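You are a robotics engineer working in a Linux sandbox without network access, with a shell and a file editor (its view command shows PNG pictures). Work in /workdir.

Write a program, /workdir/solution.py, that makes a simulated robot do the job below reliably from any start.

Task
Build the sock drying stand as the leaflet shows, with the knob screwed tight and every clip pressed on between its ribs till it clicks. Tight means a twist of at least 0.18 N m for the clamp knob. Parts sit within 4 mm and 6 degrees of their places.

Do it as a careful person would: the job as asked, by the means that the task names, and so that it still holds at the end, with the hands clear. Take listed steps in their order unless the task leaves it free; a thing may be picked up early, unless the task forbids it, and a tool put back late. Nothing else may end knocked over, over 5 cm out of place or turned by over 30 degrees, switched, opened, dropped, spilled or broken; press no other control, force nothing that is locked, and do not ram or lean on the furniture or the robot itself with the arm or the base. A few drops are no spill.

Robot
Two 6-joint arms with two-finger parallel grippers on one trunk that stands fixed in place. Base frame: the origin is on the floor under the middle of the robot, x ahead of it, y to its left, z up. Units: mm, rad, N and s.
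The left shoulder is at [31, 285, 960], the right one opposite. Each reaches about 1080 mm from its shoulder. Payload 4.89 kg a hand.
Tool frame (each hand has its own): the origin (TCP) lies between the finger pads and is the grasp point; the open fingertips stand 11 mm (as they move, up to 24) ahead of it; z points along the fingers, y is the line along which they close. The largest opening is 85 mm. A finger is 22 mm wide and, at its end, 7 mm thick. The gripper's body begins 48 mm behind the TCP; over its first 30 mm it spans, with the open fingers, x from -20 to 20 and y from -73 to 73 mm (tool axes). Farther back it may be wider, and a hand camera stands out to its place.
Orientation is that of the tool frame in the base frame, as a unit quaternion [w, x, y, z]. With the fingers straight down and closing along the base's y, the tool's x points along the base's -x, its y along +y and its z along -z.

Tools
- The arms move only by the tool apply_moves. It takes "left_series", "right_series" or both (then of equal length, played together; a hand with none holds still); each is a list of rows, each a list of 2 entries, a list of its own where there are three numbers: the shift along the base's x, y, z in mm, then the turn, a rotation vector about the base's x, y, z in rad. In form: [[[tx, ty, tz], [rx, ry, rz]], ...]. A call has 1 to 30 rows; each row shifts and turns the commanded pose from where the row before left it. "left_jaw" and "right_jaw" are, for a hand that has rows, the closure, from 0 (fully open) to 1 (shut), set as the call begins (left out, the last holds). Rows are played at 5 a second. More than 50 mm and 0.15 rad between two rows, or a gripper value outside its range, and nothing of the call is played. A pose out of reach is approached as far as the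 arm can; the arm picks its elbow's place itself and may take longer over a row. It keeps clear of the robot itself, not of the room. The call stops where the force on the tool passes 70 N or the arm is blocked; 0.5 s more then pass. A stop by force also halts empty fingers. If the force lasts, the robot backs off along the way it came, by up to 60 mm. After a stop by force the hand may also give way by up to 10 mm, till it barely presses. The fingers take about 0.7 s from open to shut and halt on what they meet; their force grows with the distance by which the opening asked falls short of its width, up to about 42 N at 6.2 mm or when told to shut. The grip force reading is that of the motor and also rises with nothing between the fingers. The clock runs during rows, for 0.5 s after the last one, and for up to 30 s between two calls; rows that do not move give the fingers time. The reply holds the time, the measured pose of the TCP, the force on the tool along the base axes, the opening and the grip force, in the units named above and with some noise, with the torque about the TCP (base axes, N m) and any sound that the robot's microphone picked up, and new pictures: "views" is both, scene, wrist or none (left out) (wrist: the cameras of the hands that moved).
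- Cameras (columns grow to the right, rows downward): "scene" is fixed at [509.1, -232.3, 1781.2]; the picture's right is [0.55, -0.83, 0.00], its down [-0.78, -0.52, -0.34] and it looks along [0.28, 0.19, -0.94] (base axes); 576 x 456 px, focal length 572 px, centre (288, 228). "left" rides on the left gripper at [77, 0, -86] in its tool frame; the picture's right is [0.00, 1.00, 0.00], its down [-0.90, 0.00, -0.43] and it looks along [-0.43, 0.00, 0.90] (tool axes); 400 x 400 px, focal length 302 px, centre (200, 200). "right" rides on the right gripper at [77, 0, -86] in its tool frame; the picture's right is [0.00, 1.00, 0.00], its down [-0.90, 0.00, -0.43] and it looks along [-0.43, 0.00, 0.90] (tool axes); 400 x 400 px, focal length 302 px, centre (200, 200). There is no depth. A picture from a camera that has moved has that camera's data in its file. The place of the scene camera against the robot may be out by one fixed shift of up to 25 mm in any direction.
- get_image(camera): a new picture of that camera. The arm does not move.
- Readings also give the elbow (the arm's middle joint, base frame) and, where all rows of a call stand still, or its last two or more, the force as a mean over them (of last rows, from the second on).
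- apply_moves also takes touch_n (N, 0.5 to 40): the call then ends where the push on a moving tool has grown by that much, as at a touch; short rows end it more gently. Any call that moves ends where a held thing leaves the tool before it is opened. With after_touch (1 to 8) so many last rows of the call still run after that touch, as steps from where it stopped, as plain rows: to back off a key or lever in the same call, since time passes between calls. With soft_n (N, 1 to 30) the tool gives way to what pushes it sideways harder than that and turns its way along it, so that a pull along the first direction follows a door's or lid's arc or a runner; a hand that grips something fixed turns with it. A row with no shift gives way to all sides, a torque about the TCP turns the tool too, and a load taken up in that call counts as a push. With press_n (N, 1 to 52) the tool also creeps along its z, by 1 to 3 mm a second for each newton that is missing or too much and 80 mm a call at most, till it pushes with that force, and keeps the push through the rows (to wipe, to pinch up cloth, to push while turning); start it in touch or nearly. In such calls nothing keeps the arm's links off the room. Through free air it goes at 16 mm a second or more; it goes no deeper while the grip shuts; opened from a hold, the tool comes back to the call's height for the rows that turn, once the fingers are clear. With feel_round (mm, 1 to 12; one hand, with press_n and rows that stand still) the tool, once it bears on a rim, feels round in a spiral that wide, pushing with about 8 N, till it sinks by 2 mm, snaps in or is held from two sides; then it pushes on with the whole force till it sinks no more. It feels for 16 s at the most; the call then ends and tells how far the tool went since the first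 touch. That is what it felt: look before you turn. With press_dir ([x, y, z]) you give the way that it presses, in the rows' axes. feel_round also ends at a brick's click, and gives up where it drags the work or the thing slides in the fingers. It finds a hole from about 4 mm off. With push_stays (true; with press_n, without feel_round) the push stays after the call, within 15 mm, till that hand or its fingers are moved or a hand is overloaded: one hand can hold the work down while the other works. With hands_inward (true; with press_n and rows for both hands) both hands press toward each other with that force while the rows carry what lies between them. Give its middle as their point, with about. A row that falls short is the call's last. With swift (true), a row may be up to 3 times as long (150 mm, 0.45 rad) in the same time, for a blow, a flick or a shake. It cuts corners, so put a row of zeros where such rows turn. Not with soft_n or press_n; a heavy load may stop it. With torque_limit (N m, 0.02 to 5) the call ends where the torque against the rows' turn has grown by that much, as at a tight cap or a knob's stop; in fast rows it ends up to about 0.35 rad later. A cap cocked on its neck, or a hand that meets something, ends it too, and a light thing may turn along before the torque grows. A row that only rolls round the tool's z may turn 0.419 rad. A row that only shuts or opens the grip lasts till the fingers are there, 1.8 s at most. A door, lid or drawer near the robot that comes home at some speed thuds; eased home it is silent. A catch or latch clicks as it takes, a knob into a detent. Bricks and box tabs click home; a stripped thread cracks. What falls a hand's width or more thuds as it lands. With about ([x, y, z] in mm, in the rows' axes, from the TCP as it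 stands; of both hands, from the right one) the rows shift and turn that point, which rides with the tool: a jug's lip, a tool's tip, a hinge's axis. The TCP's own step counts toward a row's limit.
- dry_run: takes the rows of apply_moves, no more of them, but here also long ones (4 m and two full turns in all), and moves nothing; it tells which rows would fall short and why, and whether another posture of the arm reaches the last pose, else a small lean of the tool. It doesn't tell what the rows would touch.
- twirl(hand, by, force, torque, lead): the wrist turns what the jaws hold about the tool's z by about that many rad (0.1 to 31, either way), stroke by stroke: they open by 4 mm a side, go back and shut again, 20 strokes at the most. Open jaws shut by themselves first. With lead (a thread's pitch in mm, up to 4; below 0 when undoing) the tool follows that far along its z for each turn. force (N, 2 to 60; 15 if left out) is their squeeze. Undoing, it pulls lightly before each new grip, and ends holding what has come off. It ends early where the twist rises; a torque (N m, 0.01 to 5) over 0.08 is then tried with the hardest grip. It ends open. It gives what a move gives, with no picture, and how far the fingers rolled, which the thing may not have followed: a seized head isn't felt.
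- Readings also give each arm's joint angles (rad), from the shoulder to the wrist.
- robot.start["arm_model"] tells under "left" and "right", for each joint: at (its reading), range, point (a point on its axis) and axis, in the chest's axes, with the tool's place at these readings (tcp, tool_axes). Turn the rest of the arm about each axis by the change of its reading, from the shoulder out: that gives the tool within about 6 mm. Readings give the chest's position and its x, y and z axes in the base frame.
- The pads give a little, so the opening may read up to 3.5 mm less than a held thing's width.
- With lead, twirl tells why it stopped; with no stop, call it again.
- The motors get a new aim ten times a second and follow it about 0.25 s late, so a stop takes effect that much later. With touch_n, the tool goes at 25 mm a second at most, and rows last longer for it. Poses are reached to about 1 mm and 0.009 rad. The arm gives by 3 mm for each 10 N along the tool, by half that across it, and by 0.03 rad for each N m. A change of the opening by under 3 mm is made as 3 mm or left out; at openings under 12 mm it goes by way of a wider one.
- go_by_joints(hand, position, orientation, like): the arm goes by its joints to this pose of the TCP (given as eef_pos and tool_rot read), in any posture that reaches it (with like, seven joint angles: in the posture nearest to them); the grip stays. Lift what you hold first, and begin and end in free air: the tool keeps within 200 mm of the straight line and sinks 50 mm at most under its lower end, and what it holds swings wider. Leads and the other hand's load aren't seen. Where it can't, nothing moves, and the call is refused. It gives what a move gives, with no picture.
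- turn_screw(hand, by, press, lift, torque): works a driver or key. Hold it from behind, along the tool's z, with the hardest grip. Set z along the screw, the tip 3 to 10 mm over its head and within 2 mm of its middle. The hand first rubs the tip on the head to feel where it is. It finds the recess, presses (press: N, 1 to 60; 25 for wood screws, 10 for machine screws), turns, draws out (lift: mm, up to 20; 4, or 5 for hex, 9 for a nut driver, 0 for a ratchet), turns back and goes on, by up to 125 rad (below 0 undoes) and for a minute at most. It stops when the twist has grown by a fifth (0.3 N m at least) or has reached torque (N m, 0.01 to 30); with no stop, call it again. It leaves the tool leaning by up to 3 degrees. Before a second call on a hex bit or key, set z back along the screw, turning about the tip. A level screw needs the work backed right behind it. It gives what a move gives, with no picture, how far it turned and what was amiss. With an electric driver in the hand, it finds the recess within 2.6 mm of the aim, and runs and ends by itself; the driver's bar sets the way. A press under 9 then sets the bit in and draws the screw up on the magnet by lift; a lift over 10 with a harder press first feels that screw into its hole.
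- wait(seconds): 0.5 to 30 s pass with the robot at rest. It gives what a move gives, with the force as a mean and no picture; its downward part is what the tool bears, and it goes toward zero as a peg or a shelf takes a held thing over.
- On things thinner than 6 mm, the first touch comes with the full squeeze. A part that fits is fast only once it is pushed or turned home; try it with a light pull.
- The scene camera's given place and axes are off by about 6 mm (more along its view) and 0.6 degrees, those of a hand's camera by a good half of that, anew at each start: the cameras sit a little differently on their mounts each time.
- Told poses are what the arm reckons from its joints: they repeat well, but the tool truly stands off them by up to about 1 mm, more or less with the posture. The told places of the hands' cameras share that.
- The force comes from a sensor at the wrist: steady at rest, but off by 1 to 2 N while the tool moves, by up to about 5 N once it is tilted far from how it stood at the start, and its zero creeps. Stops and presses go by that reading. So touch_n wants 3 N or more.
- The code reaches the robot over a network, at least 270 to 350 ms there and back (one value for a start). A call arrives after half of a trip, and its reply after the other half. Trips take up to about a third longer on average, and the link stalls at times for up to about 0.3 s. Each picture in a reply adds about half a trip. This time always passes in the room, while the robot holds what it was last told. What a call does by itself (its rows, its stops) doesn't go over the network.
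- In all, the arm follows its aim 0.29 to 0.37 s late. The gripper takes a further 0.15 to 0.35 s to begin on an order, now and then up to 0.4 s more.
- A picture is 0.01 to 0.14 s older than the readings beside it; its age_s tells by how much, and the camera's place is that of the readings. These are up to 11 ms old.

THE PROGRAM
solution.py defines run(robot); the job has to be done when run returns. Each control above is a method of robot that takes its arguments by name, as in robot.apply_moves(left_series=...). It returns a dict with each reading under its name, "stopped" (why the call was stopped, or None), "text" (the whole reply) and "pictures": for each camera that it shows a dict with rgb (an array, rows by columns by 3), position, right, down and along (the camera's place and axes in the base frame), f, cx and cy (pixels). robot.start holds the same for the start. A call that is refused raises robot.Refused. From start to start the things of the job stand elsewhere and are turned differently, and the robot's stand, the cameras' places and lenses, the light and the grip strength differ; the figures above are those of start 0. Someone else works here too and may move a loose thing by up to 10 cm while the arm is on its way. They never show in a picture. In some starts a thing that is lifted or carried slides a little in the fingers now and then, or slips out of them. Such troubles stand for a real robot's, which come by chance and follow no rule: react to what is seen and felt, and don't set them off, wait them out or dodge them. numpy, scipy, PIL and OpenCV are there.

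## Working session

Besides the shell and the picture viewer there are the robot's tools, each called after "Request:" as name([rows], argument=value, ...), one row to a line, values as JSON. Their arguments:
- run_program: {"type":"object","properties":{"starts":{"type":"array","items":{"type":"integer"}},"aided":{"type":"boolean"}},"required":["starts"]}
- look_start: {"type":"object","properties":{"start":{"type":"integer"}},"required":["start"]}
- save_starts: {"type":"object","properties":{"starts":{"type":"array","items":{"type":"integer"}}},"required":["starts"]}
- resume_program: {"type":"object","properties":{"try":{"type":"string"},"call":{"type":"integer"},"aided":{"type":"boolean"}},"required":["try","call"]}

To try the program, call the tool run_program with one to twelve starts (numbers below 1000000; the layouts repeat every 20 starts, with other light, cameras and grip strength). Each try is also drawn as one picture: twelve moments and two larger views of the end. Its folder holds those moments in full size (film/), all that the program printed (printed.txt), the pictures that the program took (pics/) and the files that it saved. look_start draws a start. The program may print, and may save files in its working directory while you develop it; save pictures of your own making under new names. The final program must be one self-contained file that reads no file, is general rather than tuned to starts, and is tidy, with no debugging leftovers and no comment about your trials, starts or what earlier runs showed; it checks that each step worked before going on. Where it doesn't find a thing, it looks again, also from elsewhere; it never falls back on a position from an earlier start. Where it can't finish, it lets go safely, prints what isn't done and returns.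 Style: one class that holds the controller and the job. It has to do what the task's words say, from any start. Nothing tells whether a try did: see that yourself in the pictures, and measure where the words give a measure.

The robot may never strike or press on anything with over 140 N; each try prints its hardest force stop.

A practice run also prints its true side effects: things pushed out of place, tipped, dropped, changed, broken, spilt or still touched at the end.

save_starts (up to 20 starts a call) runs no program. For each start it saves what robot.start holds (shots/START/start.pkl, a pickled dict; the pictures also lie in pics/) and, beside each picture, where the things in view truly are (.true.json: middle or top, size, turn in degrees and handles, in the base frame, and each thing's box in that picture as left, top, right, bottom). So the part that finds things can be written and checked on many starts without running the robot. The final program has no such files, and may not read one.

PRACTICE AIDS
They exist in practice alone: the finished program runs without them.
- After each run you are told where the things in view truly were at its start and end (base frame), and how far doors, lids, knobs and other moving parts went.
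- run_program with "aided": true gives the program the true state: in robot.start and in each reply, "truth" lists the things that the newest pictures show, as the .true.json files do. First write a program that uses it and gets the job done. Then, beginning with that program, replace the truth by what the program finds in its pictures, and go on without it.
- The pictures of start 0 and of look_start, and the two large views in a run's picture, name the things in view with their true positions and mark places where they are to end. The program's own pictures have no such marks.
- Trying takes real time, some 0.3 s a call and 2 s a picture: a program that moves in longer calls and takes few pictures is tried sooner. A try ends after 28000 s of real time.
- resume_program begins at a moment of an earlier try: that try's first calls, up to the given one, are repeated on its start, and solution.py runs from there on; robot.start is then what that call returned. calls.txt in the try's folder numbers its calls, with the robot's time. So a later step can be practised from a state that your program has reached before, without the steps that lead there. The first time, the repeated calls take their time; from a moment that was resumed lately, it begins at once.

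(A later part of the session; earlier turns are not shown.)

```bash
cd /workdir; cat tmp/m026.py; cat tmp/place.py; cat tmp/pl9.py; cat my/footer.py; cat build.sh
```

```text
import numpy as np
# start: foot xy, foot yaw, hub xy, hub yaw, [(arm xy, yaw)], yellow xy, blue xy   (copied from the run's reply)
D={
500:((729,-61),-103,[(702,-186),(757,64),(853,-90),(604,-32)]),
501:((718,-45),77,[(746,80),(842,-73),(690,-170),(593,-18)]),
502:((714,-2),77,[(688,-128),(742,122),(589,25),(840,-30)]),
503:((760,-2),167,[(731,-127),(884,-33),(636,29),(790,123)]),
504:((721,-45),-13,[(845,-74),(694,-171),(748,79),(596,-18)]),
505:((722,-46),167,[(752,79),(846,-77),(598,-15),(691,-170)]),
506:((713,-61),-13,[(589,-30),(744,63),(681,-185),(838,-92)]),
507:((717,-38),167,[(746,86),(686,-163),(592,-8),(841,-70)]),
508:((714,-63),-103,[(680,-186),(748,61),(591,-28),(838,-96)]),
509:((721,-37),167,[(595,-12),(846,-64),(747,88),(695,-162)]),
510:((717,-39),77,[(592,-11),(745,85),(842,-68),(689,-165)]),
511:((723,-56),167,[(599,-26),(695,-181),(752,69),(848,-86)])}
w=lambda a:(a+45)%90-45
for s,(f,y,Y) in D.items():
    v=np.subtract(Y,f); r=np.hypot(*v.T); t=128.2*np.radians(w(np.degrees(np.arctan2(v[:,1],v[:,0]))-y))
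    print(s,'radius',r.round(1),'sideways from the foot axes',t.round(1))
import pickle,sys,glob,re,numpy as np
def load(d):
    f=open(d+'/replies.pkl','rb'); out=[pickle.load(f)]
    while 1:
        try: out.append(pickle.load(f))
        except EOFError: return out
def wrap(a): return (a+45)%90-45
def state(r):
    T=r['truth']; return T['things'] if isinstance(T,dict) else T
for run in sys.argv[1:]:
  for d in sorted(glob.glob(f'runs/{run}_start*')):
    rs=load(d); L=open(d+'/log.txt').read().split('\n')
    try: i=next(k for k,l in enumerate(L) if l.startswith('tighten'))
    except StopIteration: continue
    n0=int(next(re.match(r'\s+#(\d+)',l).group(1) for l in L[i:] if re.match(r'\s+#(\d+)',l)))
    n1=next(n for n in range(n0,len(rs)) if rs[n].get('pictures'))
    nb=next(n for n in range(n0,0,-1) if rs[n].get('pictures'))
    ne=next(n for n in range(len(rs)-1,0,-1) if rs[n].get('pictures'))
    out=[]; last={}
    for n in range(1,ne+1):
        if not rs[n].get('truth'): continue
        for t in state(rs[n]):
            k=t['name']
            if 'hub' in k or 'foot' in k or 'pole' in k: last[k.split()[-1]]=t
        if 'hub' in last:
          for t in state(rs[n]):
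            if t['centre'][2]>930 and ('stand arm' in t['name'] or 'yellow' in t['name']) and t['centre'][2]<957:
                v=np.subtract(t['centre'],last['hub']['centre']); q=int(round((np.degrees(np.arctan2(v[1],v[0]))+13)/90))%4
                last[t['name'][0]+str(q)]=t
        if n in (nb,n1,ne):
            f=last['foot']['yaw']
            out.append(f"f{wrap(f):.0f} p{wrap(last['pole']['yaw']-f):+.0f} h{wrap(last['hub']['yaw']-f):+.0f} a"+''.join(f"{wrap(last['s%d'%q]['yaw']-f):+.0f}" if 's%d'%q in last else ' ?' for q in range(4)))
    e=[]
    for q in range(4):
        if 'y%d'%q in last:
            v=np.subtract(last['y%d'%q]['centre'],last['foot']['centre'])[:2]; a=np.radians(wrap(np.degrees(np.arctan2(v[1],v[0]))-f)); e.append(round(float(128.4*a),1))
    print(d[5:],' | '.join(out),e,'***' if e and max(map(abs,e))>4 else '')
import sys,glob,re,numpy as np
runs=sys.argv[1:]; sys.argv=sys.argv[:1]
exec(open('tmp/place.py').read().split('for run in')[0])
R=[]
for d in [d for run in runs for d in sorted(glob.glob(f'runs/{run}_start*'))]:
    rs=load(d); L=open(d+'/log.txt').read().split('\n')
    if not any(l.startswith('inspect') for l in L): continue
    r=[r for r in rs if r.get('truth')][-1]; T=state(r); foot=next((t for t in T if 'foot' in t['name']),None)
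    Y=[t for t in T if 'yellow' in t['name']]
    if not foot or len(Y)<4: continue
    c=np.mean([t['centre'] for t in Y],0); true=np.mean([wrap(np.degrees(np.arctan2(t['centre'][1]-c[1],t['centre'][0]-c[0]))) for t in Y])
    E=L[next(i for i,l in enumerate(L) if l.startswith('END')):]
    H=lambda k:[wrap(float(re.search(r'hd(\S+)',l).group(1))) for l in E if l.startswith('   '+k+' ')]
    i=next(k for k,l in enumerate(L) if l.startswith('tighten')); j=next(k for k in range(i,len(L)) if 'stroke' in L[k] and 'True' in L[k])
    tz=[float(re.search(r'Tz(\S+)',l).group(1)) for l in L[j-5:j] if 'Tz' in l]
    R.append(np.mean(H('arm'))-true)
    print(d[5:],'arms seen %.1f true %.1f | foot seen %.1f true %.0f |'%(np.mean(H('arm')),true,H('foot')[0],wrap(foot['yaw'])),tz)
print(np.mean(R).round(2),np.std(R).round(2))


# ============================== development logger (not part of the final program)
import builtins, pickle, time, traceback, sys
import os
_LOG = None
TMAX = 2600
DROP = 0.0 if 'Mock' in globals() else 0.0
RESUME = None
import random
def log(*a):
    builtins.print(*a, file=_LOG, flush=True)
def _pz(at):
    return f"{at[:3,3].round(1).tolist()} hd{np.degrees(heading_of(at)):.1f} up{at[2,:3].round(2).tolist()}"
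class _Wrap:
    def __init__(s, robot):
        s.r, s.start, s.Refused, s.n, s.replies, s.t = robot, robot.start, robot.Refused, 0, [], 0
        s.cpu = time.process_time(); s.pics = 0; s.truth = None; s.drops = 0; s.dice = random.Random(os.getcwd() + str(robot.start['left_eef_pos']))
    def __getattr__(s, name):
        def call(**k):
            cpu = time.process_time() - s.cpu
            if s.t > TMAX or os.path.exists('/workdir/STOP'): raise KeyboardInterrupt('dev stop')
            h = 'left' if 'left_series' in k else 'right'
            held = s.job.arms[h == 'right'].part
            rows = k.get(h + '_series', ())
            if (held and held.kind != 'foot' and len(rows) > 9 and not k.keys() & {'touch_n', 'press_n', 'torque_limit'}
                    and s.drops < 7 and s.dice.random() < DROP * (1.5 if held.kind not in CLIPS else 1)):
                cut = s.dice.randrange(3, len(rows) - 3); s.drops += 1
                s.r.apply_moves(**{h + '_series': rows[:cut]})
                s.r.apply_moves(**{h + '_series': rows[cut:cut + 3], h + '_jaw': max(0.0, 1 - (s.job.arms[h == 'right'].opening + 12) / 85)})
                k = {h + '_series': [[[0, 0, 0], [0, 0, 0]]], h + '_jaw': 1.0}; log('** dropped on purpose')
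            r = getattr(s.r, name)(**k); s.n += 1
            opts = {a: (round(b, 2) if isinstance(b, float) else b) for a, b in k.items() if 'series' not in a and b != 'none'}
            extra = [l for l in r['text'].split('\n') if l and not l.startswith(('left_', 'right_', 'chest', 'time_s', 'stopped'))]
            log(f"    #{s.n} t{r['time_s']:.1f} cpu{cpu:.1f} {h[0]} n{len(k.get(h+'_series',()))} {opts} p{r[h+'_eef_pos']} F{r[h+'_contact_force']} Tz{r[h+'_wrist_torque'][2]} o{r[h+'_opening']} g{r[h+'_grasp_force']} {(r['stopped'] or '')[:90]} {' | '.join(e[:160] for e in extra)}")
            s.t = r['time_s']
            keep = dict(r); keep['args'] = k; keep['n'] = s.n
            keep['pictures'] = {c: {**p, 'rgb': cv2.imencode('.png', np.asarray(p['rgb'], np.uint8))[1]} for c, p in (r.get('pictures') or {}).items()}
            if r.get('pictures'):
                s.truth = r.get('truth')
                keep['belief'] = [(t.kind, t.pose.copy(), bool(t.base)) for t in s.job.things]
                keep['mounts'] = {a.name: a.mount for a in s.job.arms}
            pickle.dump(keep, s.file); s.file.flush()
            s.cpu = time.process_time()
            return r
        return call
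    def versus(s, thing):
        T = s.truth
        T = T['things'] if isinstance(T, dict) else T
        name = dict(hub='hub', arm='stand arm').get(thing.kind, thing.kind)
        mid = middle_of(thing) if thing.kind != 'arm' else placed(thing.pose, (62, 0, -1.5))
        c = [t for t in T or [] if name in t['name']]
        if not c: return ''
        t = min(c, key=lambda t: norm(mid - t['centre']))
        return f"err{(mid - t['centre']).round(1).tolist()} yaw{np.degrees(np.arctan2(thing.pose[1,0], thing.pose[0,0])):.0f}/{t['yaw']} tilt{np.degrees(np.arccos(np.clip(thing.pose[2,2],-1,1))):.0f}/{t['tilt']}"
def _fmt(x):
    if isinstance(x, Record):
        if hasattr(x, 'kind'): return f"{x.kind}@{x.pose[:3,3].round().tolist()}"
        if hasattr(x, 'share'): return f"fit(n{x.count} s{x.share:.2f} w{x.weakest:.2f})"
        if hasattr(x, 'mirror'): return x.name
        if hasattr(x, 'hook'): return f"{_fmt(x.part)} {x.arm.name} dir{(x.part.pose@x.hook.pose)[:3,2].round(2).tolist()} shift{x.shift.round().tolist()} n{len(x.hook.points)}"
        if hasattr(x, 'meeting'):
            tool = x.part.pose @ x.grasp.pose
            return (f"plan({_fmt(x.part)} up{x.part.pose[2,:3].round(1).tolist()} {x.arm.name} w{x.grasp.width} dir{tool[:3,2].round(2).tolist()} cost{x.cost:.1f}"
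                    + (f" HANDOVER@{x.meeting[:3,3].round().tolist()}" if x.meeting is not None else '')
                    + (f" seat@{x.seat.pose[:3,3].round().tolist()})" if x.seat else f" SETDOWN@{_pz(x.spot)})"))
        return '.'
    if isinstance(x, np.ndarray): return _pz(x) if x.shape == (4, 4) else str(x.round().tolist())
    return str(x)[:40]
def _trace(name, before=True):
    inner = getattr(StandBuilder, name)
    def outer(self, *a, **k):
        if before: log(f"{name} {' '.join(_fmt(x) for x in a if not isinstance(x,(list,tuple)))}")
        r = inner(self, *a, **k)
        if not before:
            th = [x.part if hasattr(x, 'mirror') else x for x in a if isinstance(x, Record) and (hasattr(x, 'kind') or getattr(x, 'part', None))]
            log(f"  {name} {' '.join(_fmt(x) for x in th)} -> {_fmt(r)} {self.robot.versus(th[0]) if th else ''}")
        return r
    setattr(StandBuilder, name, outer)
for _n in 'survey search carry_out hand_over set_down seat_part slide_foot tighten inspect put_away let_go take rake'.split():
    _trace(_n)
for _n in 'second_look refit see_held fit_seated restore push_home click_on stroke found_seated'.split():
    _trace(_n, False)
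_fit = fit
def run(robot, folder='.'):
    global _LOG, print
    _LOG = open(folder + '/log.txt', 'w')
    w = _Wrap(robot); w.file = open(folder + '/replies.pkl', 'wb')
    pickle.dump({k: v for k, v in robot.start.items() if k != 'pictures'}, w.file)
    said = []
    def print(*a):
        if sys.exc_info()[0] not in (None, RuntimeError): log(traceback.format_exc()); a = (*a, 'BUG', traceback.format_exc()[-250:])
        log('!!', *a); said.append(f"{w.t:.0f}s " + ' '.join(map(str, a)))
    w.job = job = StandBuilder(w)
    if RESUME and 'Mock' not in globals():
        f = open(f'/workdir/runs/{RESUME[0]}/replies.pkl', 'rb'); pickle.load(f)
        while (r := pickle.load(f))['n'] < RESUME[1] or 'belief' not in r: pass
        for k, a, b in r['belief']:
            t = make_thing(k, a); t.base = b or None; job.things.append(t)
        for t in job.things:
            if t.base: t.base = min(job.of_kind(SEATS[t.kind].base), key=lambda b: distance_to(b, [middle_of(t)])[0])
        job.foot = job.of_kind('foot')[0]; job.site = job.foot.pose.copy(); job.area = np.array([630, -430.]), np.array([1070, 550.])
        job.squared, job.tight = True, bool(job.built('knob'))
        for a in job.arms: a.mount = r['mounts'][a.name]
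    try:
        job.build()
    except BaseException:
        log(traceback.format_exc()); said.append('CRASH ' + traceback.format_exc()[-300:])
    log('END', w.t, 'site', job.site is not None and _pz(job.site))
    for t in job.things: log('  ', t.kind, _pz(t.pose), bool(t.base))
    builtins.print(f"{len(said)-1} setbacks; {w.drops} drops;", said[-1], 'calls', w.n, 'cpu', round(time.process_time()))
    return job, said
#!/bin/sh
# usage: build.sh [dev]
cd /workdir; cat src/[a-d]_*.py > tmp/clean.py
if [ "$1" = dev ]; then cat tmp/clean.py my/footer.py > solution.py; else cp tmp/clean.py solution.py; fi
python3 -m py_compile solution.py && wc -l solution.py
```

```bash
cd /workdir && export OPENBLAS_NUM_THREADS=1 && ls runs | sed 's/_start.*//' | sort | uniq -c | tail -14 && timeout 500 python tmp/place.py 021 022 023 024 025 2>&1 | head -c 7000
```

```text
     12 009
     12 010
      1 015
     12 016
     12 017
     12 018
      1 019
      1 020
     12 021
     12 022
     12 023
     12 024
     12 025
     12 026
021_start352 f-13 p+0 h+0 a+0+0+0+0 | f-14 p+0 h+0 a+0+0+0+0 | f-14 p+0 h+0 a+0+0+0+0 [-1.1, -0.1, 1.1, -0.1] 
021_start353 f-13 p+0 h+0 a+0+0+0+0 | f-13 p-1 h-1 a-1-1-1-1 | f-13 p+0 h-1 a-1+0-1-1 [-3.3, -0.4, -1.3, -2.1] 
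021_start354 f-13 p+0 h-1 a-1-1-1-1 | f-13 p-3 h-3 a-3-3-3-3 | f-13 p+0 h-1 a+0-3-1-1 [-0.1, -6.2, -3.3, -2.3] ***
021_start355 f-13 p+0 h+0 a+0+0+0+0 | f-13 p-1 h-2 a-2-1-2-1 | f-13 p+0 h-1 a+0+0-1+0 [-0.1, 0.8, -2.3, -0.1] 
021_start356 f-14 p+0 h+0 a+0+0+0+0 | f-14 p-2 h-2 a-2-2-2-2 | f-14 p+0 h+0 a+0+0+0+0 [-0.1, -1.1, 0.2, -1.1] 
021_start357 f-13 p+0 h+0 a+0+0+0+0 | f-16 p+0 h-1 a-1+0+0-1 | f-16 p+0 h-1 a-1+0-1+0 [-2.9, 0.5, -1.7, -2.0] 
021_start358 f-13 p+0 h+0 a+0+0+0+0 | f-13 p-1 h-2 a-1-1-1-2 | f-13 p+0 h-1 a-1-1+0+0 [-2.3, -2.3, -1.1, -1.3] 
021_start359 f-13 p+0 h+1 a+1+1+1+1 | f-13 p-1 h-1 a-1-1+0-1 | f-13 p+0 h+0 a+0+0+1+1 [-0.4, -0.4, 2.0, -0.1] 
021_start360 f-13 p+0 h+0 a+0+0+0+0 | f-13 p-1 h-2 a-2-1-2-1 | f-13 p+0 h-1 a-2+0-1-1 [-4.3, -1.3, -2.6, -1.1] ***
021_start361 f-13 p+0 h+0 a+0+0+0+0 | f-13 p-2 h-3 a-2-3-3-3 | f-13 p+0 h-1 a-2-2-2-1 [-4.3, -4.5, -4.5, -3.0] ***
021_start363 f-13 p+0 h+0 a+0+0+0+0 | f-13 p-1 h-3 a-2-3-2-3 | f-13 p+0 h-1 a+0-2-2+0 [-0.1, -4.3, -4.3, -1.3] ***
021_start366 f-13 p+0 h+0 a+0+0+0+0 | f-13 p-2 h-3 a-2-3-2-2 | f-13 p+0 h-1 a+0-2-2-1 [-1.1, -4.3, -3.3, -2.3] ***
Traceback (most recent call last):
  File "/workdir/tmp/place.py", line 12, in <module>
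    rs=load(d); L=open(d+'/log.txt').read().split('\n')
  File "/workdir/tmp/place.py", line 3, in load
    f=open(d+'/replies.pkl','rb'); out=[pickle.load(f)]
FileNotFoundError: [Errno 2] No such file or directory: 'runs/022_start400/replies.pkl'
```

```bash
cd /workdir && export OPENBLAS_NUM_THREADS=1 && timeout 500 python tmp/pl9.py 021 022 023 024 025 2>&1 | head -c 7000; python tmp/m026.py
```

```text
021_start352 arms seen -14.0 true -14.0 | foot seen -12.9 true -14 | [0.06, 0.11, 0.12, 0.23, 0.3]
021_start353 arms seen -13.9 true -13.8 | foot seen -12.9 true -13 | [0.03, 0.04, 0.18, 0.24, 0.33]
021_start354 arms seen -14.7 true -14.3 | foot seen -13.5 true -13 | [0.21, 0.16, 0.15, 0.18, 0.32]
021_start355 arms seen -13.1 true -13.2 | foot seen -12.8 true -13 | [0.02, 0.07, 0.05, 0.2, 0.27]
021_start356 arms seen -14.2 true -14.2 | foot seen -13.5 true -14 | [0.25, 0.17, 0.17, 0.0, 0.38]
021_start357 arms seen -16.1 true -16.7 | foot seen -13.2 true -16 | [0.03, 0.02, 0.12, 0.24, 0.29]
021_start358 arms seen -13.3 true -13.8 | foot seen -12.7 true -13 | [0.04, 0.05, 0.11, 0.19, 0.29]
021_start359 arms seen -12.8 true -12.9 | foot seen -12.7 true -13 | [0.02, 0.04, 0.12, 0.25, 0.3]
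021_start360 arms seen -13.9 true -14.0 | foot seen -13.0 true -13 | [0.11, 0.14, 0.05, 0.23, 0.33]
021_start361 arms seen -14.5 true -14.8 | foot seen -13.0 true -13 | [0.08, 0.14, 0.2, 0.25, 0.37]
021_start363 arms seen -13.6 true -14.1 | foot seen -13.0 true -13 | [0.01, 0.03, 0.13, 0.21, 0.22]
021_start366 arms seen -14.0 true -14.2 | foot seen -12.9 true -13 | [0.09, 0.18, 0.11, 0.02, 0.33]
Traceback (most recent call last):
  File "/workdir/tmp/pl9.py", line 6, in <module>
    rs=load(d); L=open(d+'/log.txt').read().split('\n')
  File "<string>", line 3, in load
FileNotFoundError: [Errno 2] No such file or directory: 'runs/022_start400/replies.pkl'
500 radius [127.9 128.1 127.3 128.3] sideways from the foot axes [ 1.8  0.8 -0.4 -0.1]
501 radius [128.1 127.1 128.1 127.9] sideways from the foot axes [0.8 0.6 0.8 1.8]
502 radius [128.7 127.1 127.9 129.1] sideways from the foot axes [3.  0.6 1.8 1.1]
503 radius [128.3 127.8 127.8 128.5] sideways from the foot axes [-0.1 -2.3 -2.3 -1.1]
504 radius [127.3 128.9 126.9 127.9] sideways from the foot axes [-0.4  2.   1.6  1.8]
505 radius [128.5 127.8 127.8 127.8] sideways from the foot axes [-1.1 -2.3 -2.3 -2.3]
506 radius [127.8 127.8 128.1 128.8] sideways from the foot axes [-2.3 -2.3 -3.3 -2.1]
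507 radius [127.3 128.8 128.5 128.1] sideways from the foot axes [-0.4 -2.1 -1.1 -3.3]
508 radius [127.6 128.6 127.9 128.3] sideways from the foot axes [-5.5 -5.2 -6.5 -4.3]
509 radius [128.5 127.9 127.7 127.7] sideways from the foot axes [4.  1.8 2.8 2.8]
510 radius [128.1 127.1 128.3 129.1] sideways from the foot axes [ 0.8  0.6 -0.1  1.1]
511 radius [127.6 128.1 128.3 128.5] sideways from the foot axes [-1.3  0.8 -0.1 -1.1]
```

```bash
cd /workdir && cat src/c_plan.py
```

```text
# ---------------------------------------------------------------------------- the robot's arms

UPPER_ARM, FOREARM, SIDESTEP, WRIST, HAND = 425.0, 392.0, 134.0, 100.0, 242.0
SPARE = np.array([0.1, 0.1, 0.28, 0.15, 0.1, 0.15])      # joint travel that a plan leaves for corrections
STRETCHED = SPARE * (1, 1, 0.25, 1, 1, 1)                # the same for a part that lies far off
ROW_SHIFT, ROW_TURN, ROW_ROLL, MOST_ROWS = 46.0, 0.138, 0.4, 30
FREE = 12.0                # clearance of fast moves
ANY_OPENING = (10, 48, 85)    # the empty fingers may open or shut wherever a fast move begins or ends
CRUISE = TABLE + 55        # no loose part stands higher than this
STRAYS = np.random.default_rng(0).normal(size=(40, 6)) * np.geomspace(0.05, 0.4, 40)[:, None]


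def make_arm(start, hand):
    """An arm's data.  The left arm is worked out as the mirror image of the right one."""
    model = start["arm_model"][hand]
    limits = np.delete(model["range"], 2, 0) + (0.04, -0.04)
    limits[4] = 0.25, 2.8
    return Record(name=hand, base=np.add(start["chest position"], model["point"][0]), limits=limits,
                  mirror=np.array([1, -1 if hand == "left" else 1, 1]), mount=0 * X, tint=None, part=None)


def dot(a, b):
    return (a * b).sum(-1)


def swung(angle, first, second):
    """The directions at these angles from a first axis towards a second one."""
    return np.cos(angle)[..., None] * first + np.sin(angle)[..., None] * second


def solve(arm, tools, spare=0.0):
    """The joint angles for tool poses, with the elbow up; nan where a pose is out of range."""
    tools = np.asarray(tools)
    across, pointing = tools[..., :3, 0] * arm.mirror, tools[..., :3, 2] * arm.mirror
    wrist = (tools[..., :3, 3] - arm.base) * arm.mirror - HAND * pointing
    with np.errstate(invalid="ignore"):
        heading = np.arctan2(wrist[..., 1], wrist[..., 0]) - np.arcsin(SIDESTEP / apart(wrist, 0))
        out, side = swung(heading, X, Y), swung(heading, Y, -X)
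        pitch = np.arctan2(-dot(pointing, out), -pointing[..., 2])
        axis = swung(pitch, out, -Z)
        far, high = dot(wrist - WRIST * axis, out), (wrist - WRIST * axis)[..., 2]
        elbow = np.arccos((far ** 2 + high ** 2 - UPPER_ARM ** 2 - FOREARM ** 2) / (2 * UPPER_ARM * FOREARM))
        shoulder = np.arctan2(far, high) - np.arctan2(FOREARM * np.sin(elbow), UPPER_ARM + FOREARM * np.cos(elbow))
        roll = np.arctan2(dot(np.cross(across, axis), pointing), -dot(across, axis))
        joints = np.stack([heading, shoulder, elbow, shoulder + elbow - pitch,
                           np.arccos(dot(pointing, side)), roll], -1)
        within = ((joints > arm.limits[:, 0] + spare) & (joints < arm.limits[:, 1] - spare)).all(-1)
    return np.where(within[..., None], joints, np.nan)


def forward(arm, joints):
    """The tool poses for rows of joint angles, and spheres (x, y, z, radius) that cover the links."""
    heading, shoulder, elbow, wrist, bend, roll = np.atleast_2d(joints).T
    out, side, pitch = swung(heading, X, Y), swung(heading, Y, -X), shoulder + elbow - wrist
    upper, fore = UPPER_ARM * swung(shoulder, Z, out), FOREARM * swung(shoulder + elbow, Z, out)
    axis, pointing = swung(pitch, out, -Z), swung(bend, side, swung(pitch, -Z, -out))
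    across = swung(roll, -axis, np.cross(axis, pointing)) * arm.mirror
    knuckle = upper + fore + SIDESTEP * side
    tools = np.tile(np.eye(4), (len(heading), 1, 1))
    tools[:, :3] = np.stack([across, np.cross(pointing * arm.mirror, across), pointing * arm.mirror,
                             arm.base + (knuckle + WRIST * axis + HAND * pointing) * arm.mirror], -1)
    links = ([(k * upper + 138 * side, 70) for k in (0.5, 0.75, 1)]
             + [(upper + k * fore + 7 * side, 62 - 12 * k) for k in np.linspace(0, 1, 9)]
             + [(knuckle - k * side, 52) for k in (160, 90, 45)] + [(knuckle + k * axis, 52) for k in (-30, 10, 55)])
    return tools, np.stack([np.column_stack([arm.base + centre * arm.mirror, np.full(len(centre), radius)])
                            for centre, radius in links], 1)


@functools.lru_cache(maxsize=None)
def hand_spheres(opening):
    """Spheres that cover the gripper, its camera and the last joint, in tool axes."""
    inner, tip = opening / 2, fingertip(opening)
    half = ([(x, inner + 3.75, tip - z, 3.75) for x in (-7, 0, 7) for z in (3.75, 12, 22, 32)]
            + [(x, inner + 10, tip - z, 8) for x in (-4, 4) for z in (16, 28)]
            + [(0, inner + 19, tip - 44, 17), (0, 25, -68, 23), (0, 53, -68, 24), (0, 38, -95, 32)])
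    return np.array(half + [(x, -y, z, radius) for x, y, z, radius in half]
                    + [(0, 0, -70, 23), (66, 0, -100, 33), (86, 0, -103, 33)]
                    + [(*centre, 14) for centre in drum(38, (-89,), 12)]
                    + [(0, 0, -z, 49) for z in (105, 140, 175, 210, 245, 275)])


@functools.lru_cache(maxsize=None)
def part_points(kind):
    """Points all along a part's edges."""
    edges = SHAPES[kind].edges
    points = np.vstack([np.linspace(a, b, 2 + int(norm(b - a) / 10)) for a, b in zip(edges.a, edges.b)])
    return points[np.unique(np.round(points / 7) + 0.0, axis=0, return_index=True)[1]]


def body(arm, joints, opening, load=None):
    """For each row of joint angles, the spheres of the whole arm and of a load (kind, pose in the tool).

    With several openings, the fingers are covered at each of them.
    """
    tools, links = forward(arm, joints)
    own = np.vstack([hand_spheres(round(each)) for each in np.atleast_1d(opening)])
    if load:
        own = np.vstack([own, np.pad(placed(load[1], part_points(load[0])), ((0, 0), (0, 1)))])
    centres = own[:, :3] @ tools[:, :3, :3].transpose(0, 2, 1) + tools[:, None, :3, 3]
    return np.hstack([np.dstack([centres, np.tile(own[:, 3], (len(tools), 1))]), links])


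def clearance(spheres, things, other=None, floor=TABLE):
    """For each row of spheres, its least gap to a floor, to things and to the other arm's spheres."""
    centres, radii = spheres[..., :3], spheres[..., 3]
    gaps = centres[..., 2] - radii - floor
    for thing in things:
        way = centres - middle_of(thing)
        near = dot(way, way) < (radii + thing.shape.radius + 2 * FREE) ** 2
        if near.any():
            gaps[near] = np.minimum(gaps[near], distance_to(thing, centres[near]) - radii[near])
    if other is not None:
        ways = cdist(centres.reshape(-1, 3), other[:, :3]) - other[:, 3]
        gaps = np.minimum(gaps, ways.min(1).reshape(gaps.shape) - radii)
    return gaps.min(1)


def rows_needed(tools):
    """For each step between these poses, the share of a row that it takes."""
    tools = np.asarray(tools)
    cosines = ((tools[1:, :3, :3] * tools[:-1, :3, :3]).sum((1, 2)) - 1) / 2
    return np.maximum(norm(np.diff(tools[:, :3, 3], axis=0), axis=1) / ROW_SHIFT,
                      np.arccos(np.clip(cosines, -1, 1)) / ROW_TURN)


def straight(start, end, step=ROW_SHIFT):
    """The poses, one a row, along a straight way."""
    shift, rotation = end[:3, 3] - start[:3, 3], turn_between(start, end)
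    count = int(max(norm(shift) / step, norm(rotation) / ROW_TURN)) + 1
    return [pose(start[:3, 3] + k / count * shift, turn(k / count * rotation) @ start[:3, :3])
            for k in range(1, count + 1)]


def joint_way(arm, start, end, per_row=1):
    """The joint angles, so many a row, of an even move of all joints."""
    rows = int(10 * rows_needed(forward(arm, np.linspace(start, end, 11))[0]).max()) + 1
    return np.linspace(start, end, per_row * rows + 1)[1:]


def vias(arm, joints, laden):
    """Postures near this one that a way may lead through, and what each costs in mm of the way."""
    tool = forward(arm, joints)[0][0]
    inward, across = unit((arm.base - tool[:3, 3]) * (1, 1, 0)), -arm.mirror[1] * Y
    shifts = [0 * X, 50 * inward, 130 * inward, 150 * across, 300 * across] + [70 * X, 140 * X] * laden
    plain = solve(arm, [shifted(tool, up * Z + shift) for up in (25, 70, 130, 200, 280) for shift in shifts]
                  + [shifted(tool, -back * tool[:3, 2]) for back in (40, 90)])
    postures = np.vstack([plain, joints + STRAYS])
    within = ((postures > arm.limits[:, 0] + STRETCHED) & (postures < arm.limits[:, 1] - STRETCHED)).all(1)
    return postures[within], np.repeat((10, 400), (len(plain), len(STRAYS)))[within]


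def route(arm, start, end, things, other, opening, load, front, margin):
    """The tool poses, one a row, of the shortest free way between two postures, or None.

    A load is carried well in from the front, so that it is over the table if it falls.
    """
    def gaps(joints):
        spheres = body(arm, joints, opening, load)
        return np.column_stack([clearance(spheres, [], None, CRUISE), clearance(spheres, things, other)])

    @functools.lru_cache(maxsize=None)
    def free(a, b):
        return (gaps(joint_way(arm, postures[a], postures[b], 3)) > np.minimum(needed[a], needed[b])).all()

    (first, first_costs), (last, last_costs) = (vias(arm, joints, bool(load)) for joints in (start, end))
    postures = np.vstack([start, end, first, last])
    places, room = forward(arm, postures)[0][:, :3, 3], gaps(postures)
    needed = np.vstack([np.minimum(margin, room[:2]) - 2, np.full_like(room[2:], margin)])
    lengths = np.hypot(cdist(places, places), 200 * cdist(postures, postures, "chebyshev"))
    for share in (0.15, 0.5, 0.85) if load else ():
        lengths *= 1 + ramp(np.add.outer(share * places[:, 0], (1 - share) * places[:, 0]) - front, 120, 10)
    lengths += np.where((room > needed).all(1), np.concatenate([(1, 1), first_costs, last_costs]), np.inf)
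    for _ in range(500):
        previous, way = dijkstra(lengths, indices=0, return_predecessors=True)[1], [1]
        while way[0] > 0:
            way.insert(0, previous[way[0]])
        if way[0] < 0:
            break
        legs = list(zip(way, way[1:]))
        barred = next((leg for leg in sorted(legs, key=min) if not free(*leg)), None)
        if not barred:
            return list(forward(arm, np.vstack([joint_way(arm, postures[a], postures[b]) for a, b in legs]))[0])
        lengths[barred] = np.inf
    return None


def way_out(arm, tool, direction, least, things, opening, load=None, other=None, spare=STRETCHED):
    """The nearest pose in free air, least or more along a straight line that the hand can follow."""
    other = arm.neighbour if other is None else other
    for lengths in np.arange(0, 324, 12).reshape(3, -1):
        tools = np.array([shifted(tool, length * direction) for length in lengths])
        joints = solve(arm, tools, spare)
        reached = np.isnan(joints[:, 0]).cumsum() == 0
        if not reached[0]:
            return None
        spheres = body(arm, joints[reached], opening, load)
        gaps = clearance(spheres, things, other)
        if lengths[0] == 0:
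            needed = min(1, gaps[0] - 1) if load else 1    # a load starts out in touch with what bears it
        for at, length, gap, low in zip(tools, lengths, gaps, clearance(spheres, [], None, CRUISE)):
            if gap < needed:
                return None
            if length >= least and min(gap, low) > FREE and (
                    load or clearance(body(arm, solve(arm, at), ANY_OPENING), things)[0] > FREE / 2):
                return at
        if not reached[-1]:
            return None
    return None


# ---------------------------------------------------------------------------- grasps and seats

TILTS = np.array([0, 15, -15, 30, -30, 45, -45, 60, -60]) * DEGREE
SWEEPS = [(0, 0, True), (0, 0, False), (0.5, 0, False)] + [    # tilt, its heading from the pull, and if flat side on
    (tilt, k * QUARTER, False) for tilt in (0.78, 1.05) for k in (0, 1, -1, 2)]
SLACK = 18.0               # how much wider than a part the fingers open


def hold(closing, width, bite, beyond, toward=-Z, angles=(0, 180), final=(-1, -1), camera=0 * X,
         limit=np.inf, cost=0.0):
    """One way to hold a part, in its own axes.

    The fingers close on that width with their tips so far beyond the bite point.  They point at
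    one of the angles (degrees) from toward, and reach no farther that way than limit.  At the
    final angles, with the camera on that side, the hand can put the part into its seat.
    """
    return Record(**locals())


CLIP_HOLDS = [hold(Y, 21, (0, 0, 46), 9, angles=(0, 95), final=(0, 31), limit=-36), hold(X, 16, (0, 0, 40), 8, cost=1),
              hold(X, 16, (0, 0, 16), 8, cost=2), hold(Z, 53, (0, 0, 26.5), 4, cost=3)]
HOLDS = dict(
    foot=[hold(axis, 32, (0, 0, 31), 10, limit=-15) for axis in (X, Y)],
    pole=[hold(axis, 16, (0, 0, z), 5, angles=angles, final=(40, 61), camera=-Z, cost=(z - 75) / 50 + more)
          for axis in (X, Y) for z in (75, 105, 135) for angles, more in (((0, 52), 0), ((52, 180), 0.6))],
    hub=[hold(axis, 58, (0, 0, 12), 5, final=(0, 31)) for axis in (X, Y)],
    arm=[hold(Y, 12, (28, 0, 7), 4.5, final=(0, 31), camera=-X, limit=-1.5, angles=(0, 70)),
         hold(Y, 12, (80, 0, 7), 4.5, cost=1), hold(Z, 14, (80, 0, 7), 5), hold(Z, 14, (22, 0, 7), 5, cost=1),
         hold(Y, 12, (120, 0, 7), 4.5, cost=3), hold(Z, 14, (131, 0, 7), 5, cost=4),
         hold(X, 8, (0, 0, -8), 4, toward=Z, angles=(40, 50), cost=3)],
    knob=[way for axis in drum(1, (0,), 16)[1:8:2] for way in (
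        hold(axis, 34.5, (0, 0, 15), 8, angles=(0, 95), final=(0, 16), limit=-6.5),
        hold(axis, 46.5, (0, 0, 2), 6, toward=Z, angles=(0, 95), cost=2))],
    blue=CLIP_HOLDS, yellow=CLIP_HOLDS)


def grasps(kind, at, floor):
    """The grasps of a part in a pose that keep the fingers above a floor; their poses are in its axes."""
    up = at[2, :3]
    for way in HOLDS[kind]:
        if abs(way.closing @ up) > 0.3:
            continue
        down = unit((way.closing @ up) * way.closing - up)
        ground = floor if placed(at, way.bite)[2] > floor else TABLE    # an end may hang down beside a support
        for tilt in TILTS:
            pointing = turn(tilt * way.closing) @ down
            angle = np.arccos(np.clip(pointing @ way.toward, -1, 1)) / DEGREE
            if not way.angles[0] <= angle <= way.angles[1]:
                continue
            corners = way.bite + way.beyond * pointing + np.outer((11, -11), np.cross(way.closing, pointing))
            corners -= way.toward * max(0, (corners @ way.toward).max() - way.limit)
            corners -= down * max(0, ground + 2.5 - placed(at, corners)[:, 2].min())
            for side in (1, -1):
                axes = tool_axes(pointing, side * way.closing)
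                yield Record(pose=pose(corners.mean(0) - fingertip(way.width) * pointing, axes), width=way.width,
                             final=way.final[0] <= angle <= way.final[1] and axes[:, 0] @ way.camera >= 0,
                             cost=way.cost + 2 * tilt ** 2)


def hooks(part, base):
    """Ways to set the shut fingers behind a part and sweep it along, best towards an arm's base.

    Each has the points of the part that will go with the fingers, and tells if those are all.
    """
    points, home = placed(part.pose, part_points(part.kind)), unit((base - middle_of(part)) * (1, 1, 0))
    low, lengthwise = points[:, 2].min() + 6.5, part.pose[:3, part.shape.half.argmax()] * (1, 1, 0)
    pulls = [turn(swing * Z) @ home for swing in (0, 0.5, -0.5, 1, -1, 1.6, -1.6, 2.5, -2.5)]
    pulls += [unit(lengthwise), -unit(lengthwise)] if norm(lengthwise) > 0.5 else []
    fingers = hand_spheres(0)[hand_spheres(0)[:, 3] < 10]
    for pull, (tilt, lean, flat), share in itertools.product(pulls, SWEEPS, (0.5, 0.13, 0.87)):
        side, toward = np.cross(pull, Z), turn(lean * Z) @ pull
        axes = tool_axes(-np.cos(tilt) * Z - np.sin(tilt) * toward, toward if flat else np.cross(toward, Z))
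        across = points @ side - np.interp(share, (0, 1), ((points @ side).min(), (points @ side).max()))
        across -= flat * 16 * (share - 0.5)    # the flat of a finger also draws what it only half covers
        near, centres = np.abs(across) < 16, fingers[:, :3] @ axes.T
        place = ((points[0] - fingertip(0) * axes[:, 2]) @ side - across[0]) * side
        place += (low - (centres[:, 2] - fingers[:, 3]).min()) * Z
        ways = points[:, None] - centres - place
        meets = np.hypot(ways @ side, ways @ Z) < fingers[:, 3] + 9
        place += ((ways @ pull - fingers[:, 3])[meets].min(initial=1e4) - 3.5) * pull
        whole = share == 0.5 or near.mean() > 0.6
        for roll in (0, np.pi):
            yield Record(pose=inverse(part.pose) @ pose(place, axes @ turn(roll * Z)), pull=pull, whole=whole,
                         points=points if whole else points[near],
                         cost=2 * norm(pull - home) + tilt + abs(lean) + flat + 2 * abs(share - 0.5))


def hands_fit(first, second):
    """Whether two hands, open or shut, can be at these grasps of one part at the same time."""
    def gap(slack):
        a, b = (hand_spheres(round(grasp.width + slack)) for grasp in (first, second))
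        return (cdist(placed(first.pose, a[:, :3]), placed(second.pose, b[:, :3])) - a[:, 3:] - b[:, 3]).min()

    return gap(SLACK) > 2 and gap(0) > 6


def seat(base, places, turns, rise, entry, rim, window, aside=0.0):
    """Where a kind goes on the part that bears it, and in how many turns about its own z.

    The hand stops to look at rise above the seat, and so far aside that the held part does not
    hide the other.  The part may first touch at entry.  At rim it passes only if it is within
    about window of the middle.
    """
    return Record(base=base, rise=rise, entry=entry, rim=rim, window=window, aside=aside,
                  poses=[place @ pose(rotation=2 * np.pi * k / turns * Z) for place in places for k in range(turns)])


THREAD, PITCH = 7.5, 1.25      # how far the knob goes down the stud once the threads meet, and how far a turn
SEATS = dict(
    pole=seat("foot", [pose((0, 0, 12))], 4, 52, 32, 32, 0.7),
    hub=seat("pole", [pose((0, 0, 178))], 4, 71, 53, 23, 0.7, 28),
    arm=seat("hub", [pose(rotation=k * QUARTER * Z) @ pose((20, 0, 24)) for k in range(4)], 1, 50, 20, 20, 1.7, 8),
    knob=seat("pole", [pose((0, 0, 216 + THREAD))], 4, 27, 7.5, 7.5, 0.7, 15),
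    blue=seat("arm", [pose((52.4, 0, -34))], 2, 69, 51, 44, 2),
    yellow=seat("arm", [pose((108.4, 0, -34))], 2, 69, 51, 44, 2))
CLIPS = ("blue", "yellow")
COUNTS = dict(foot=1, batten=1, hub=1, pole=1, knob=1, arm=4, blue=4, yellow=4)

# The rests in which a part may be set down, each with the number of regrasps that it then still needs.
SET_DOWN = {kind: list(zip(ranks, RESTS[kind])) for kind, ranks in dict(
    pole=(0,), hub=(0, 1), knob=(0, 2, 1), arm=(1, 1, 0), blue=(0, 1), yellow=(0, 1)).items()}
SITE_HEADING = -13 * DEGREE    # the stand's arms then lie aslant to the reach of both hands

# The height at which a part pivots in its seat, and the play that it has there.
PLAY = dict(pole=(16, (0.7, 0.7, 1e-3, 0.02, 0.02, 0.03)), hub=(12, (0.3, 0.3, 1e-3, 0.03, 0.03, 0.02)),
            arm=(0, (0.2, 0.2, 1e-3, 1e-3, 0.04, 0.03)))


def seat_pose(kind, base, place):
    """The upright pose over which a part goes down into a seat of a base that may lean."""
    at, entry = base.pose @ place, SEATS[kind].entry
    return pose(placed(at, entry * Z) - entry * Z, heading_of(at) * Z)


def search_odds(tool, spread):
    """A grid of level offsets, and how likely a seat lies at each, for these spreads along a tool's x and y."""
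    steps = np.arange(-6, 6.1, 0.25)
    offsets = box(steps, steps, (0,)).reshape(len(steps), -1, 3)
    across = unit(tool[:3, 1] * (1, 1, 0))
    distances = norm(offsets @ np.array([np.cross(across, Z), across]).T / spread, axis=-1)
    return offsets, (1 + distances ** 2 / 4) ** -3


def finished_stand(at):
    """The parts of the whole stand, with its foot in this pose."""
    things = [make_thing("foot", at)]
    for kind, where in SEATS.items():
        places = {tuple(place[:3, 3].round()): place for place in where.poses}.values()
        bases = [thing for thing in things if thing.kind == where.base]
        things += [make_thing(kind, base.pose @ place) for base in bases for place in places]
    return things
```

```bash
cd /workdir && export OPENBLAS_NUM_THREADS=1 && timeout 550 python tmp/place.py 023 024 025 2>&1 | head -c 7000
```

```text
023_start412 f-14 p+1 h+1 a+1+1+1+1 | f-14 p+1 h+0 a+1+0+1+0 | f-14 p+0 h+0 a+0+0+1+0 [-0.1, -0.1, 0.9, 1.1] 
023_start413 f-13 p+0 h+0 a+0+0+0+0 | f-13 p+1 h+0 a+0+1+1+1 | f-13 p+0 h-1 a-1+0+0+0 [-2.1, -0.4, -0.4, -0.1] 
023_start414 f-14 p+0 h+0 a+0+0+0+0 | f-14 p+0 h+1 a+2+1+1+1 | f-14 p+0 h+1 a+1+2+1+2 [1.6, 5.0, 2.3, 2.1] ***
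023_start415 f-13 p+0 h+0 a+0+0+0+0 | f-13 p+1 h+0 a+0+0+0+0 | f-13 p+0 h-2 a-1-1-2-1 [-3.3, -2.3, -4.3, -3.0] ***
023_start416 f-13 p+0 h-1 a-1-1-1-1 | f-14 p+1 h+1 a+2+1+1+1 | f-14 p+0 h+0 a+1+1+0+0 [1.9, 3.1, -1.1, -1.3] 
023_start417 f-13 p+0 h+0 a+0+0+0+0 | f-13 p+1 h+0 a+1+1+1+1 | f-13 p+0 h-1 a-1+0-1+0 [-2.3, 0.8, -2.1, -1.1] 
023_start418 f-13 p+0 h+0 a+0+0+0+0 | f-13 p+0 h+0 a+0+0+0+0 | f-13 p+0 h-1 a-1+0-1+0 [-1.3, -1.1, -2.3, 0.8] 
023_start419 f-13 p+0 h+0 a+0+0+0+0 | f-13 p+1 h+1 a+1+1+1+1 | f-13 p+0 h+0 a+0+0+0+0 [-1.3, 0.6, 0.8, -0.1] 
023_start420 f-13 p+0 h+0 a+0+0+0+0 | f-16 p+0 h-1 a+0+0-1+0 | f-16 p+0 h-1 a+0+0-1+1 [-0.7, -0.7, -2.9, 0.3] 
023_start421 f-13 p+0 h+0 a+0+0+0+0 | f-13 p+1 h+1 a+1+1+1+2 | f-13 p+0 h+0 a+0+1+0+0 [0.8, 0.8, -0.4, 0.8] 
023_start423 f-13 p+0 h+0 a+0+0+0+0 | f-13 p+1 h+1 a+2+1+1+1 | f-13 p+0 h+0 a+1+1+0+0 [0.8, 2.8, -1.1, -0.1] 
024_start412 f-13 p+0 h+0 a+0+0+0+0 | f-13 p+1 h+0 a+1+1+1+1 | f-13 p+0 h-1 a+1+0+0+0 [1.8, -0.4, -0.1, -1.1] 
024_start422 f-13 p+0 h+0 a+0+0+0+0 | f-13 p+0 h+1 a+1+2+1+1 | f-13 p+0 h+1 a+1+2+1+1 [1.8, 4.0, 1.8, 2.8] 
024_start424 f-13 p+0 h+0 a+0+0+0+0 | f-13 p+1 h+1 a+1+1+1+2 | f-13 p+0 h-1 a+0+1-2+0 [-0.1, 0.8, -4.5, 0.8] ***
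024_start425 f-13 p+0 h+0 a+0+0+0+0 | f-13 p+2 h+1 a+1+2+2+1 | f-13 p+1 h-1 a-1+0+0+1 [-1.6, 0.8, 0.1, 0.8] 
024_start426 f-13 p+0 h+0 a+0+0+0+0 | f-13 p+1 h+0 a+0+0+1+0 | f-13 p+0 h-1 a-1+0+0-1 [-2.3, -1.1, -0.4, -1.3] 
024_start427 f-13 p+0 h+0 a+0+0+0+0 | f-13 p+0 h-2 a-1-1-1-1 | f-13 p+0 h-1 a+0-1-1+0 [-1.1, -2.1, -3.3, -1.3] 
024_start428 f-13 p+0 h+0 a+0+0+0+0 | f-17 p+1 h+1 a+1+2+1+1 | f-17 p+1 h+0 a+0+1+0+0 [0.6, 1.5, -0.7, 0.3] 
024_start429 f-13 p+0 h+0 a+0+0+0+0 | f-13 p+1 h+1 a+1+1+1+2 | f-13 p+0 h+0 a+0+0+0+1 [-0.4, -0.1, -1.1, 1.8] 
024_start430 f-13 p+0 h+0 a+0+0+0+0 | f-13 p+1 h+0 a+0+0+0+1 | f-13 p+0 h-1 a-1+1-1+0 [-2.3, 0.8, -3.3, -1.1] 
024_start431 f-13 p+0 h+0 a+0+0+0+0 | f-13 p+0 h-1 a+0-1+0-1 | f-13 p+0 h-1 a+0-1-2+0 [-0.1, -3.3, -5.5, -0.1] ***
024_start433 f-13 p+0 h-1 a-1-1-1-1 | f-13 p+0 h+0 a+0+1+0+1 | f-13 p+0 h-1 a-1+0-1+0 [-1.3, -1.1, -3.3, -0.4] 
024_start434 f-14 p+0 h+0 a+0+0+0+0 | f-14 p+1 h+1 a+1+1+1+1 | f-14 p+0 h+0 a+0+0+0+1 [0.2, 0.2, -0.1, 0.9] 
025_start435 f-13 p+0 h+0 a+0+0+0+0 | f-13 p+0 h+0 a+0+0+0+1 | f-13 p+0 h-1 a+0+0+0+0 [-1.3, -0.1, -0.1, -1.1] 
025_start436 f-13 p+0 h+0 a+0+0+0+0 | f-13 p+1 h+0 a+0+0+1+0 | f-13 p+0 h-1 a-1-1-1+0 [-3.3, -2.3, -2.3, 0.8] 
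025_start437 f-13 p+0 h+0 a+0+0+0+0 | f-13 p+1 h-1 a+0-1-1-1 | f-13 p+0 h-2 a-1-1-1-1 [-2.3, -3.3, -4.3, -3.5] ***
025_start438 f-13 p+0 h+0 a+0+0+0+0 | f-13 p+1 h+0 a+0+0+1+0 | f-13 p+0 h+0 a+0+0+0+0 [-1.3, -0.1, -1.1, -1.3] 
025_start439 f-13 p+0 h+0 a+0+0+0+0 | f-13 p+1 h-1 a+2+1+0+1 | f-13 p+0 h-1 a+1+0+0+1 [0.8, -0.1, -0.1, 0.8] 
025_start440 f-13 p+0 h+0 a+0+0+0+0 | f-14 p+0 h-1 a-1+0-1+0 | f-14 p+0 h-1 a+0+0-1-1 [-0.1, -0.1, -1.1, -2.0] 
025_start441 f-13 p+0 h+0 a+0+0+0+0 | f-13 p+0 h-1 a+0+0+0+0 | f-13 p+0 h-1 a+0+0-1+0 [-1.3, -0.4, -2.3, -0.1] 
025_start442 f-13 p+0 h+0 a+0+0+0+0 | f-13 p+1 h+0 a+0+1+0+0 | f-13 p+0 h-1 a+0+0-1+0 [-0.4, -0.1, -3.0, -1.3] 
025_start443 f-13 p+0 h+0 a+0+0+0+0 | f-14 p+1 h+0 a+0+0+0+0 | f-14 p+0 h-1 a-2+1-2-1 [-4.2, 0.9, -3.3, -2.0] ***
025_start444 f-13 p+0 h+0 a+0+0+0+0 | f-13 p+1 h+1 a+1+2+1+1 | f-13 p+0 h+0 a+0+1+0+1 [0.8, 1.1, -1.1, 0.6] 
025_start445 f-13 p+0 h+0 a+0+0+0+0 | f-13 p+2 h+2 a+3+2+2+2 | f-13 p+0 h+0 a+1+1+1+2 [0.8, 0.6, 2.0, 3.0] 
025_start446 f-13 p+0 h+0 a+0+0+0+0 | f-13 p+2 h+1 a+2+1+1+1 | f-13 p+0 h+0 a+0+0+0+1 [-1.3, 0.6, -1.1, 0.8] 
```

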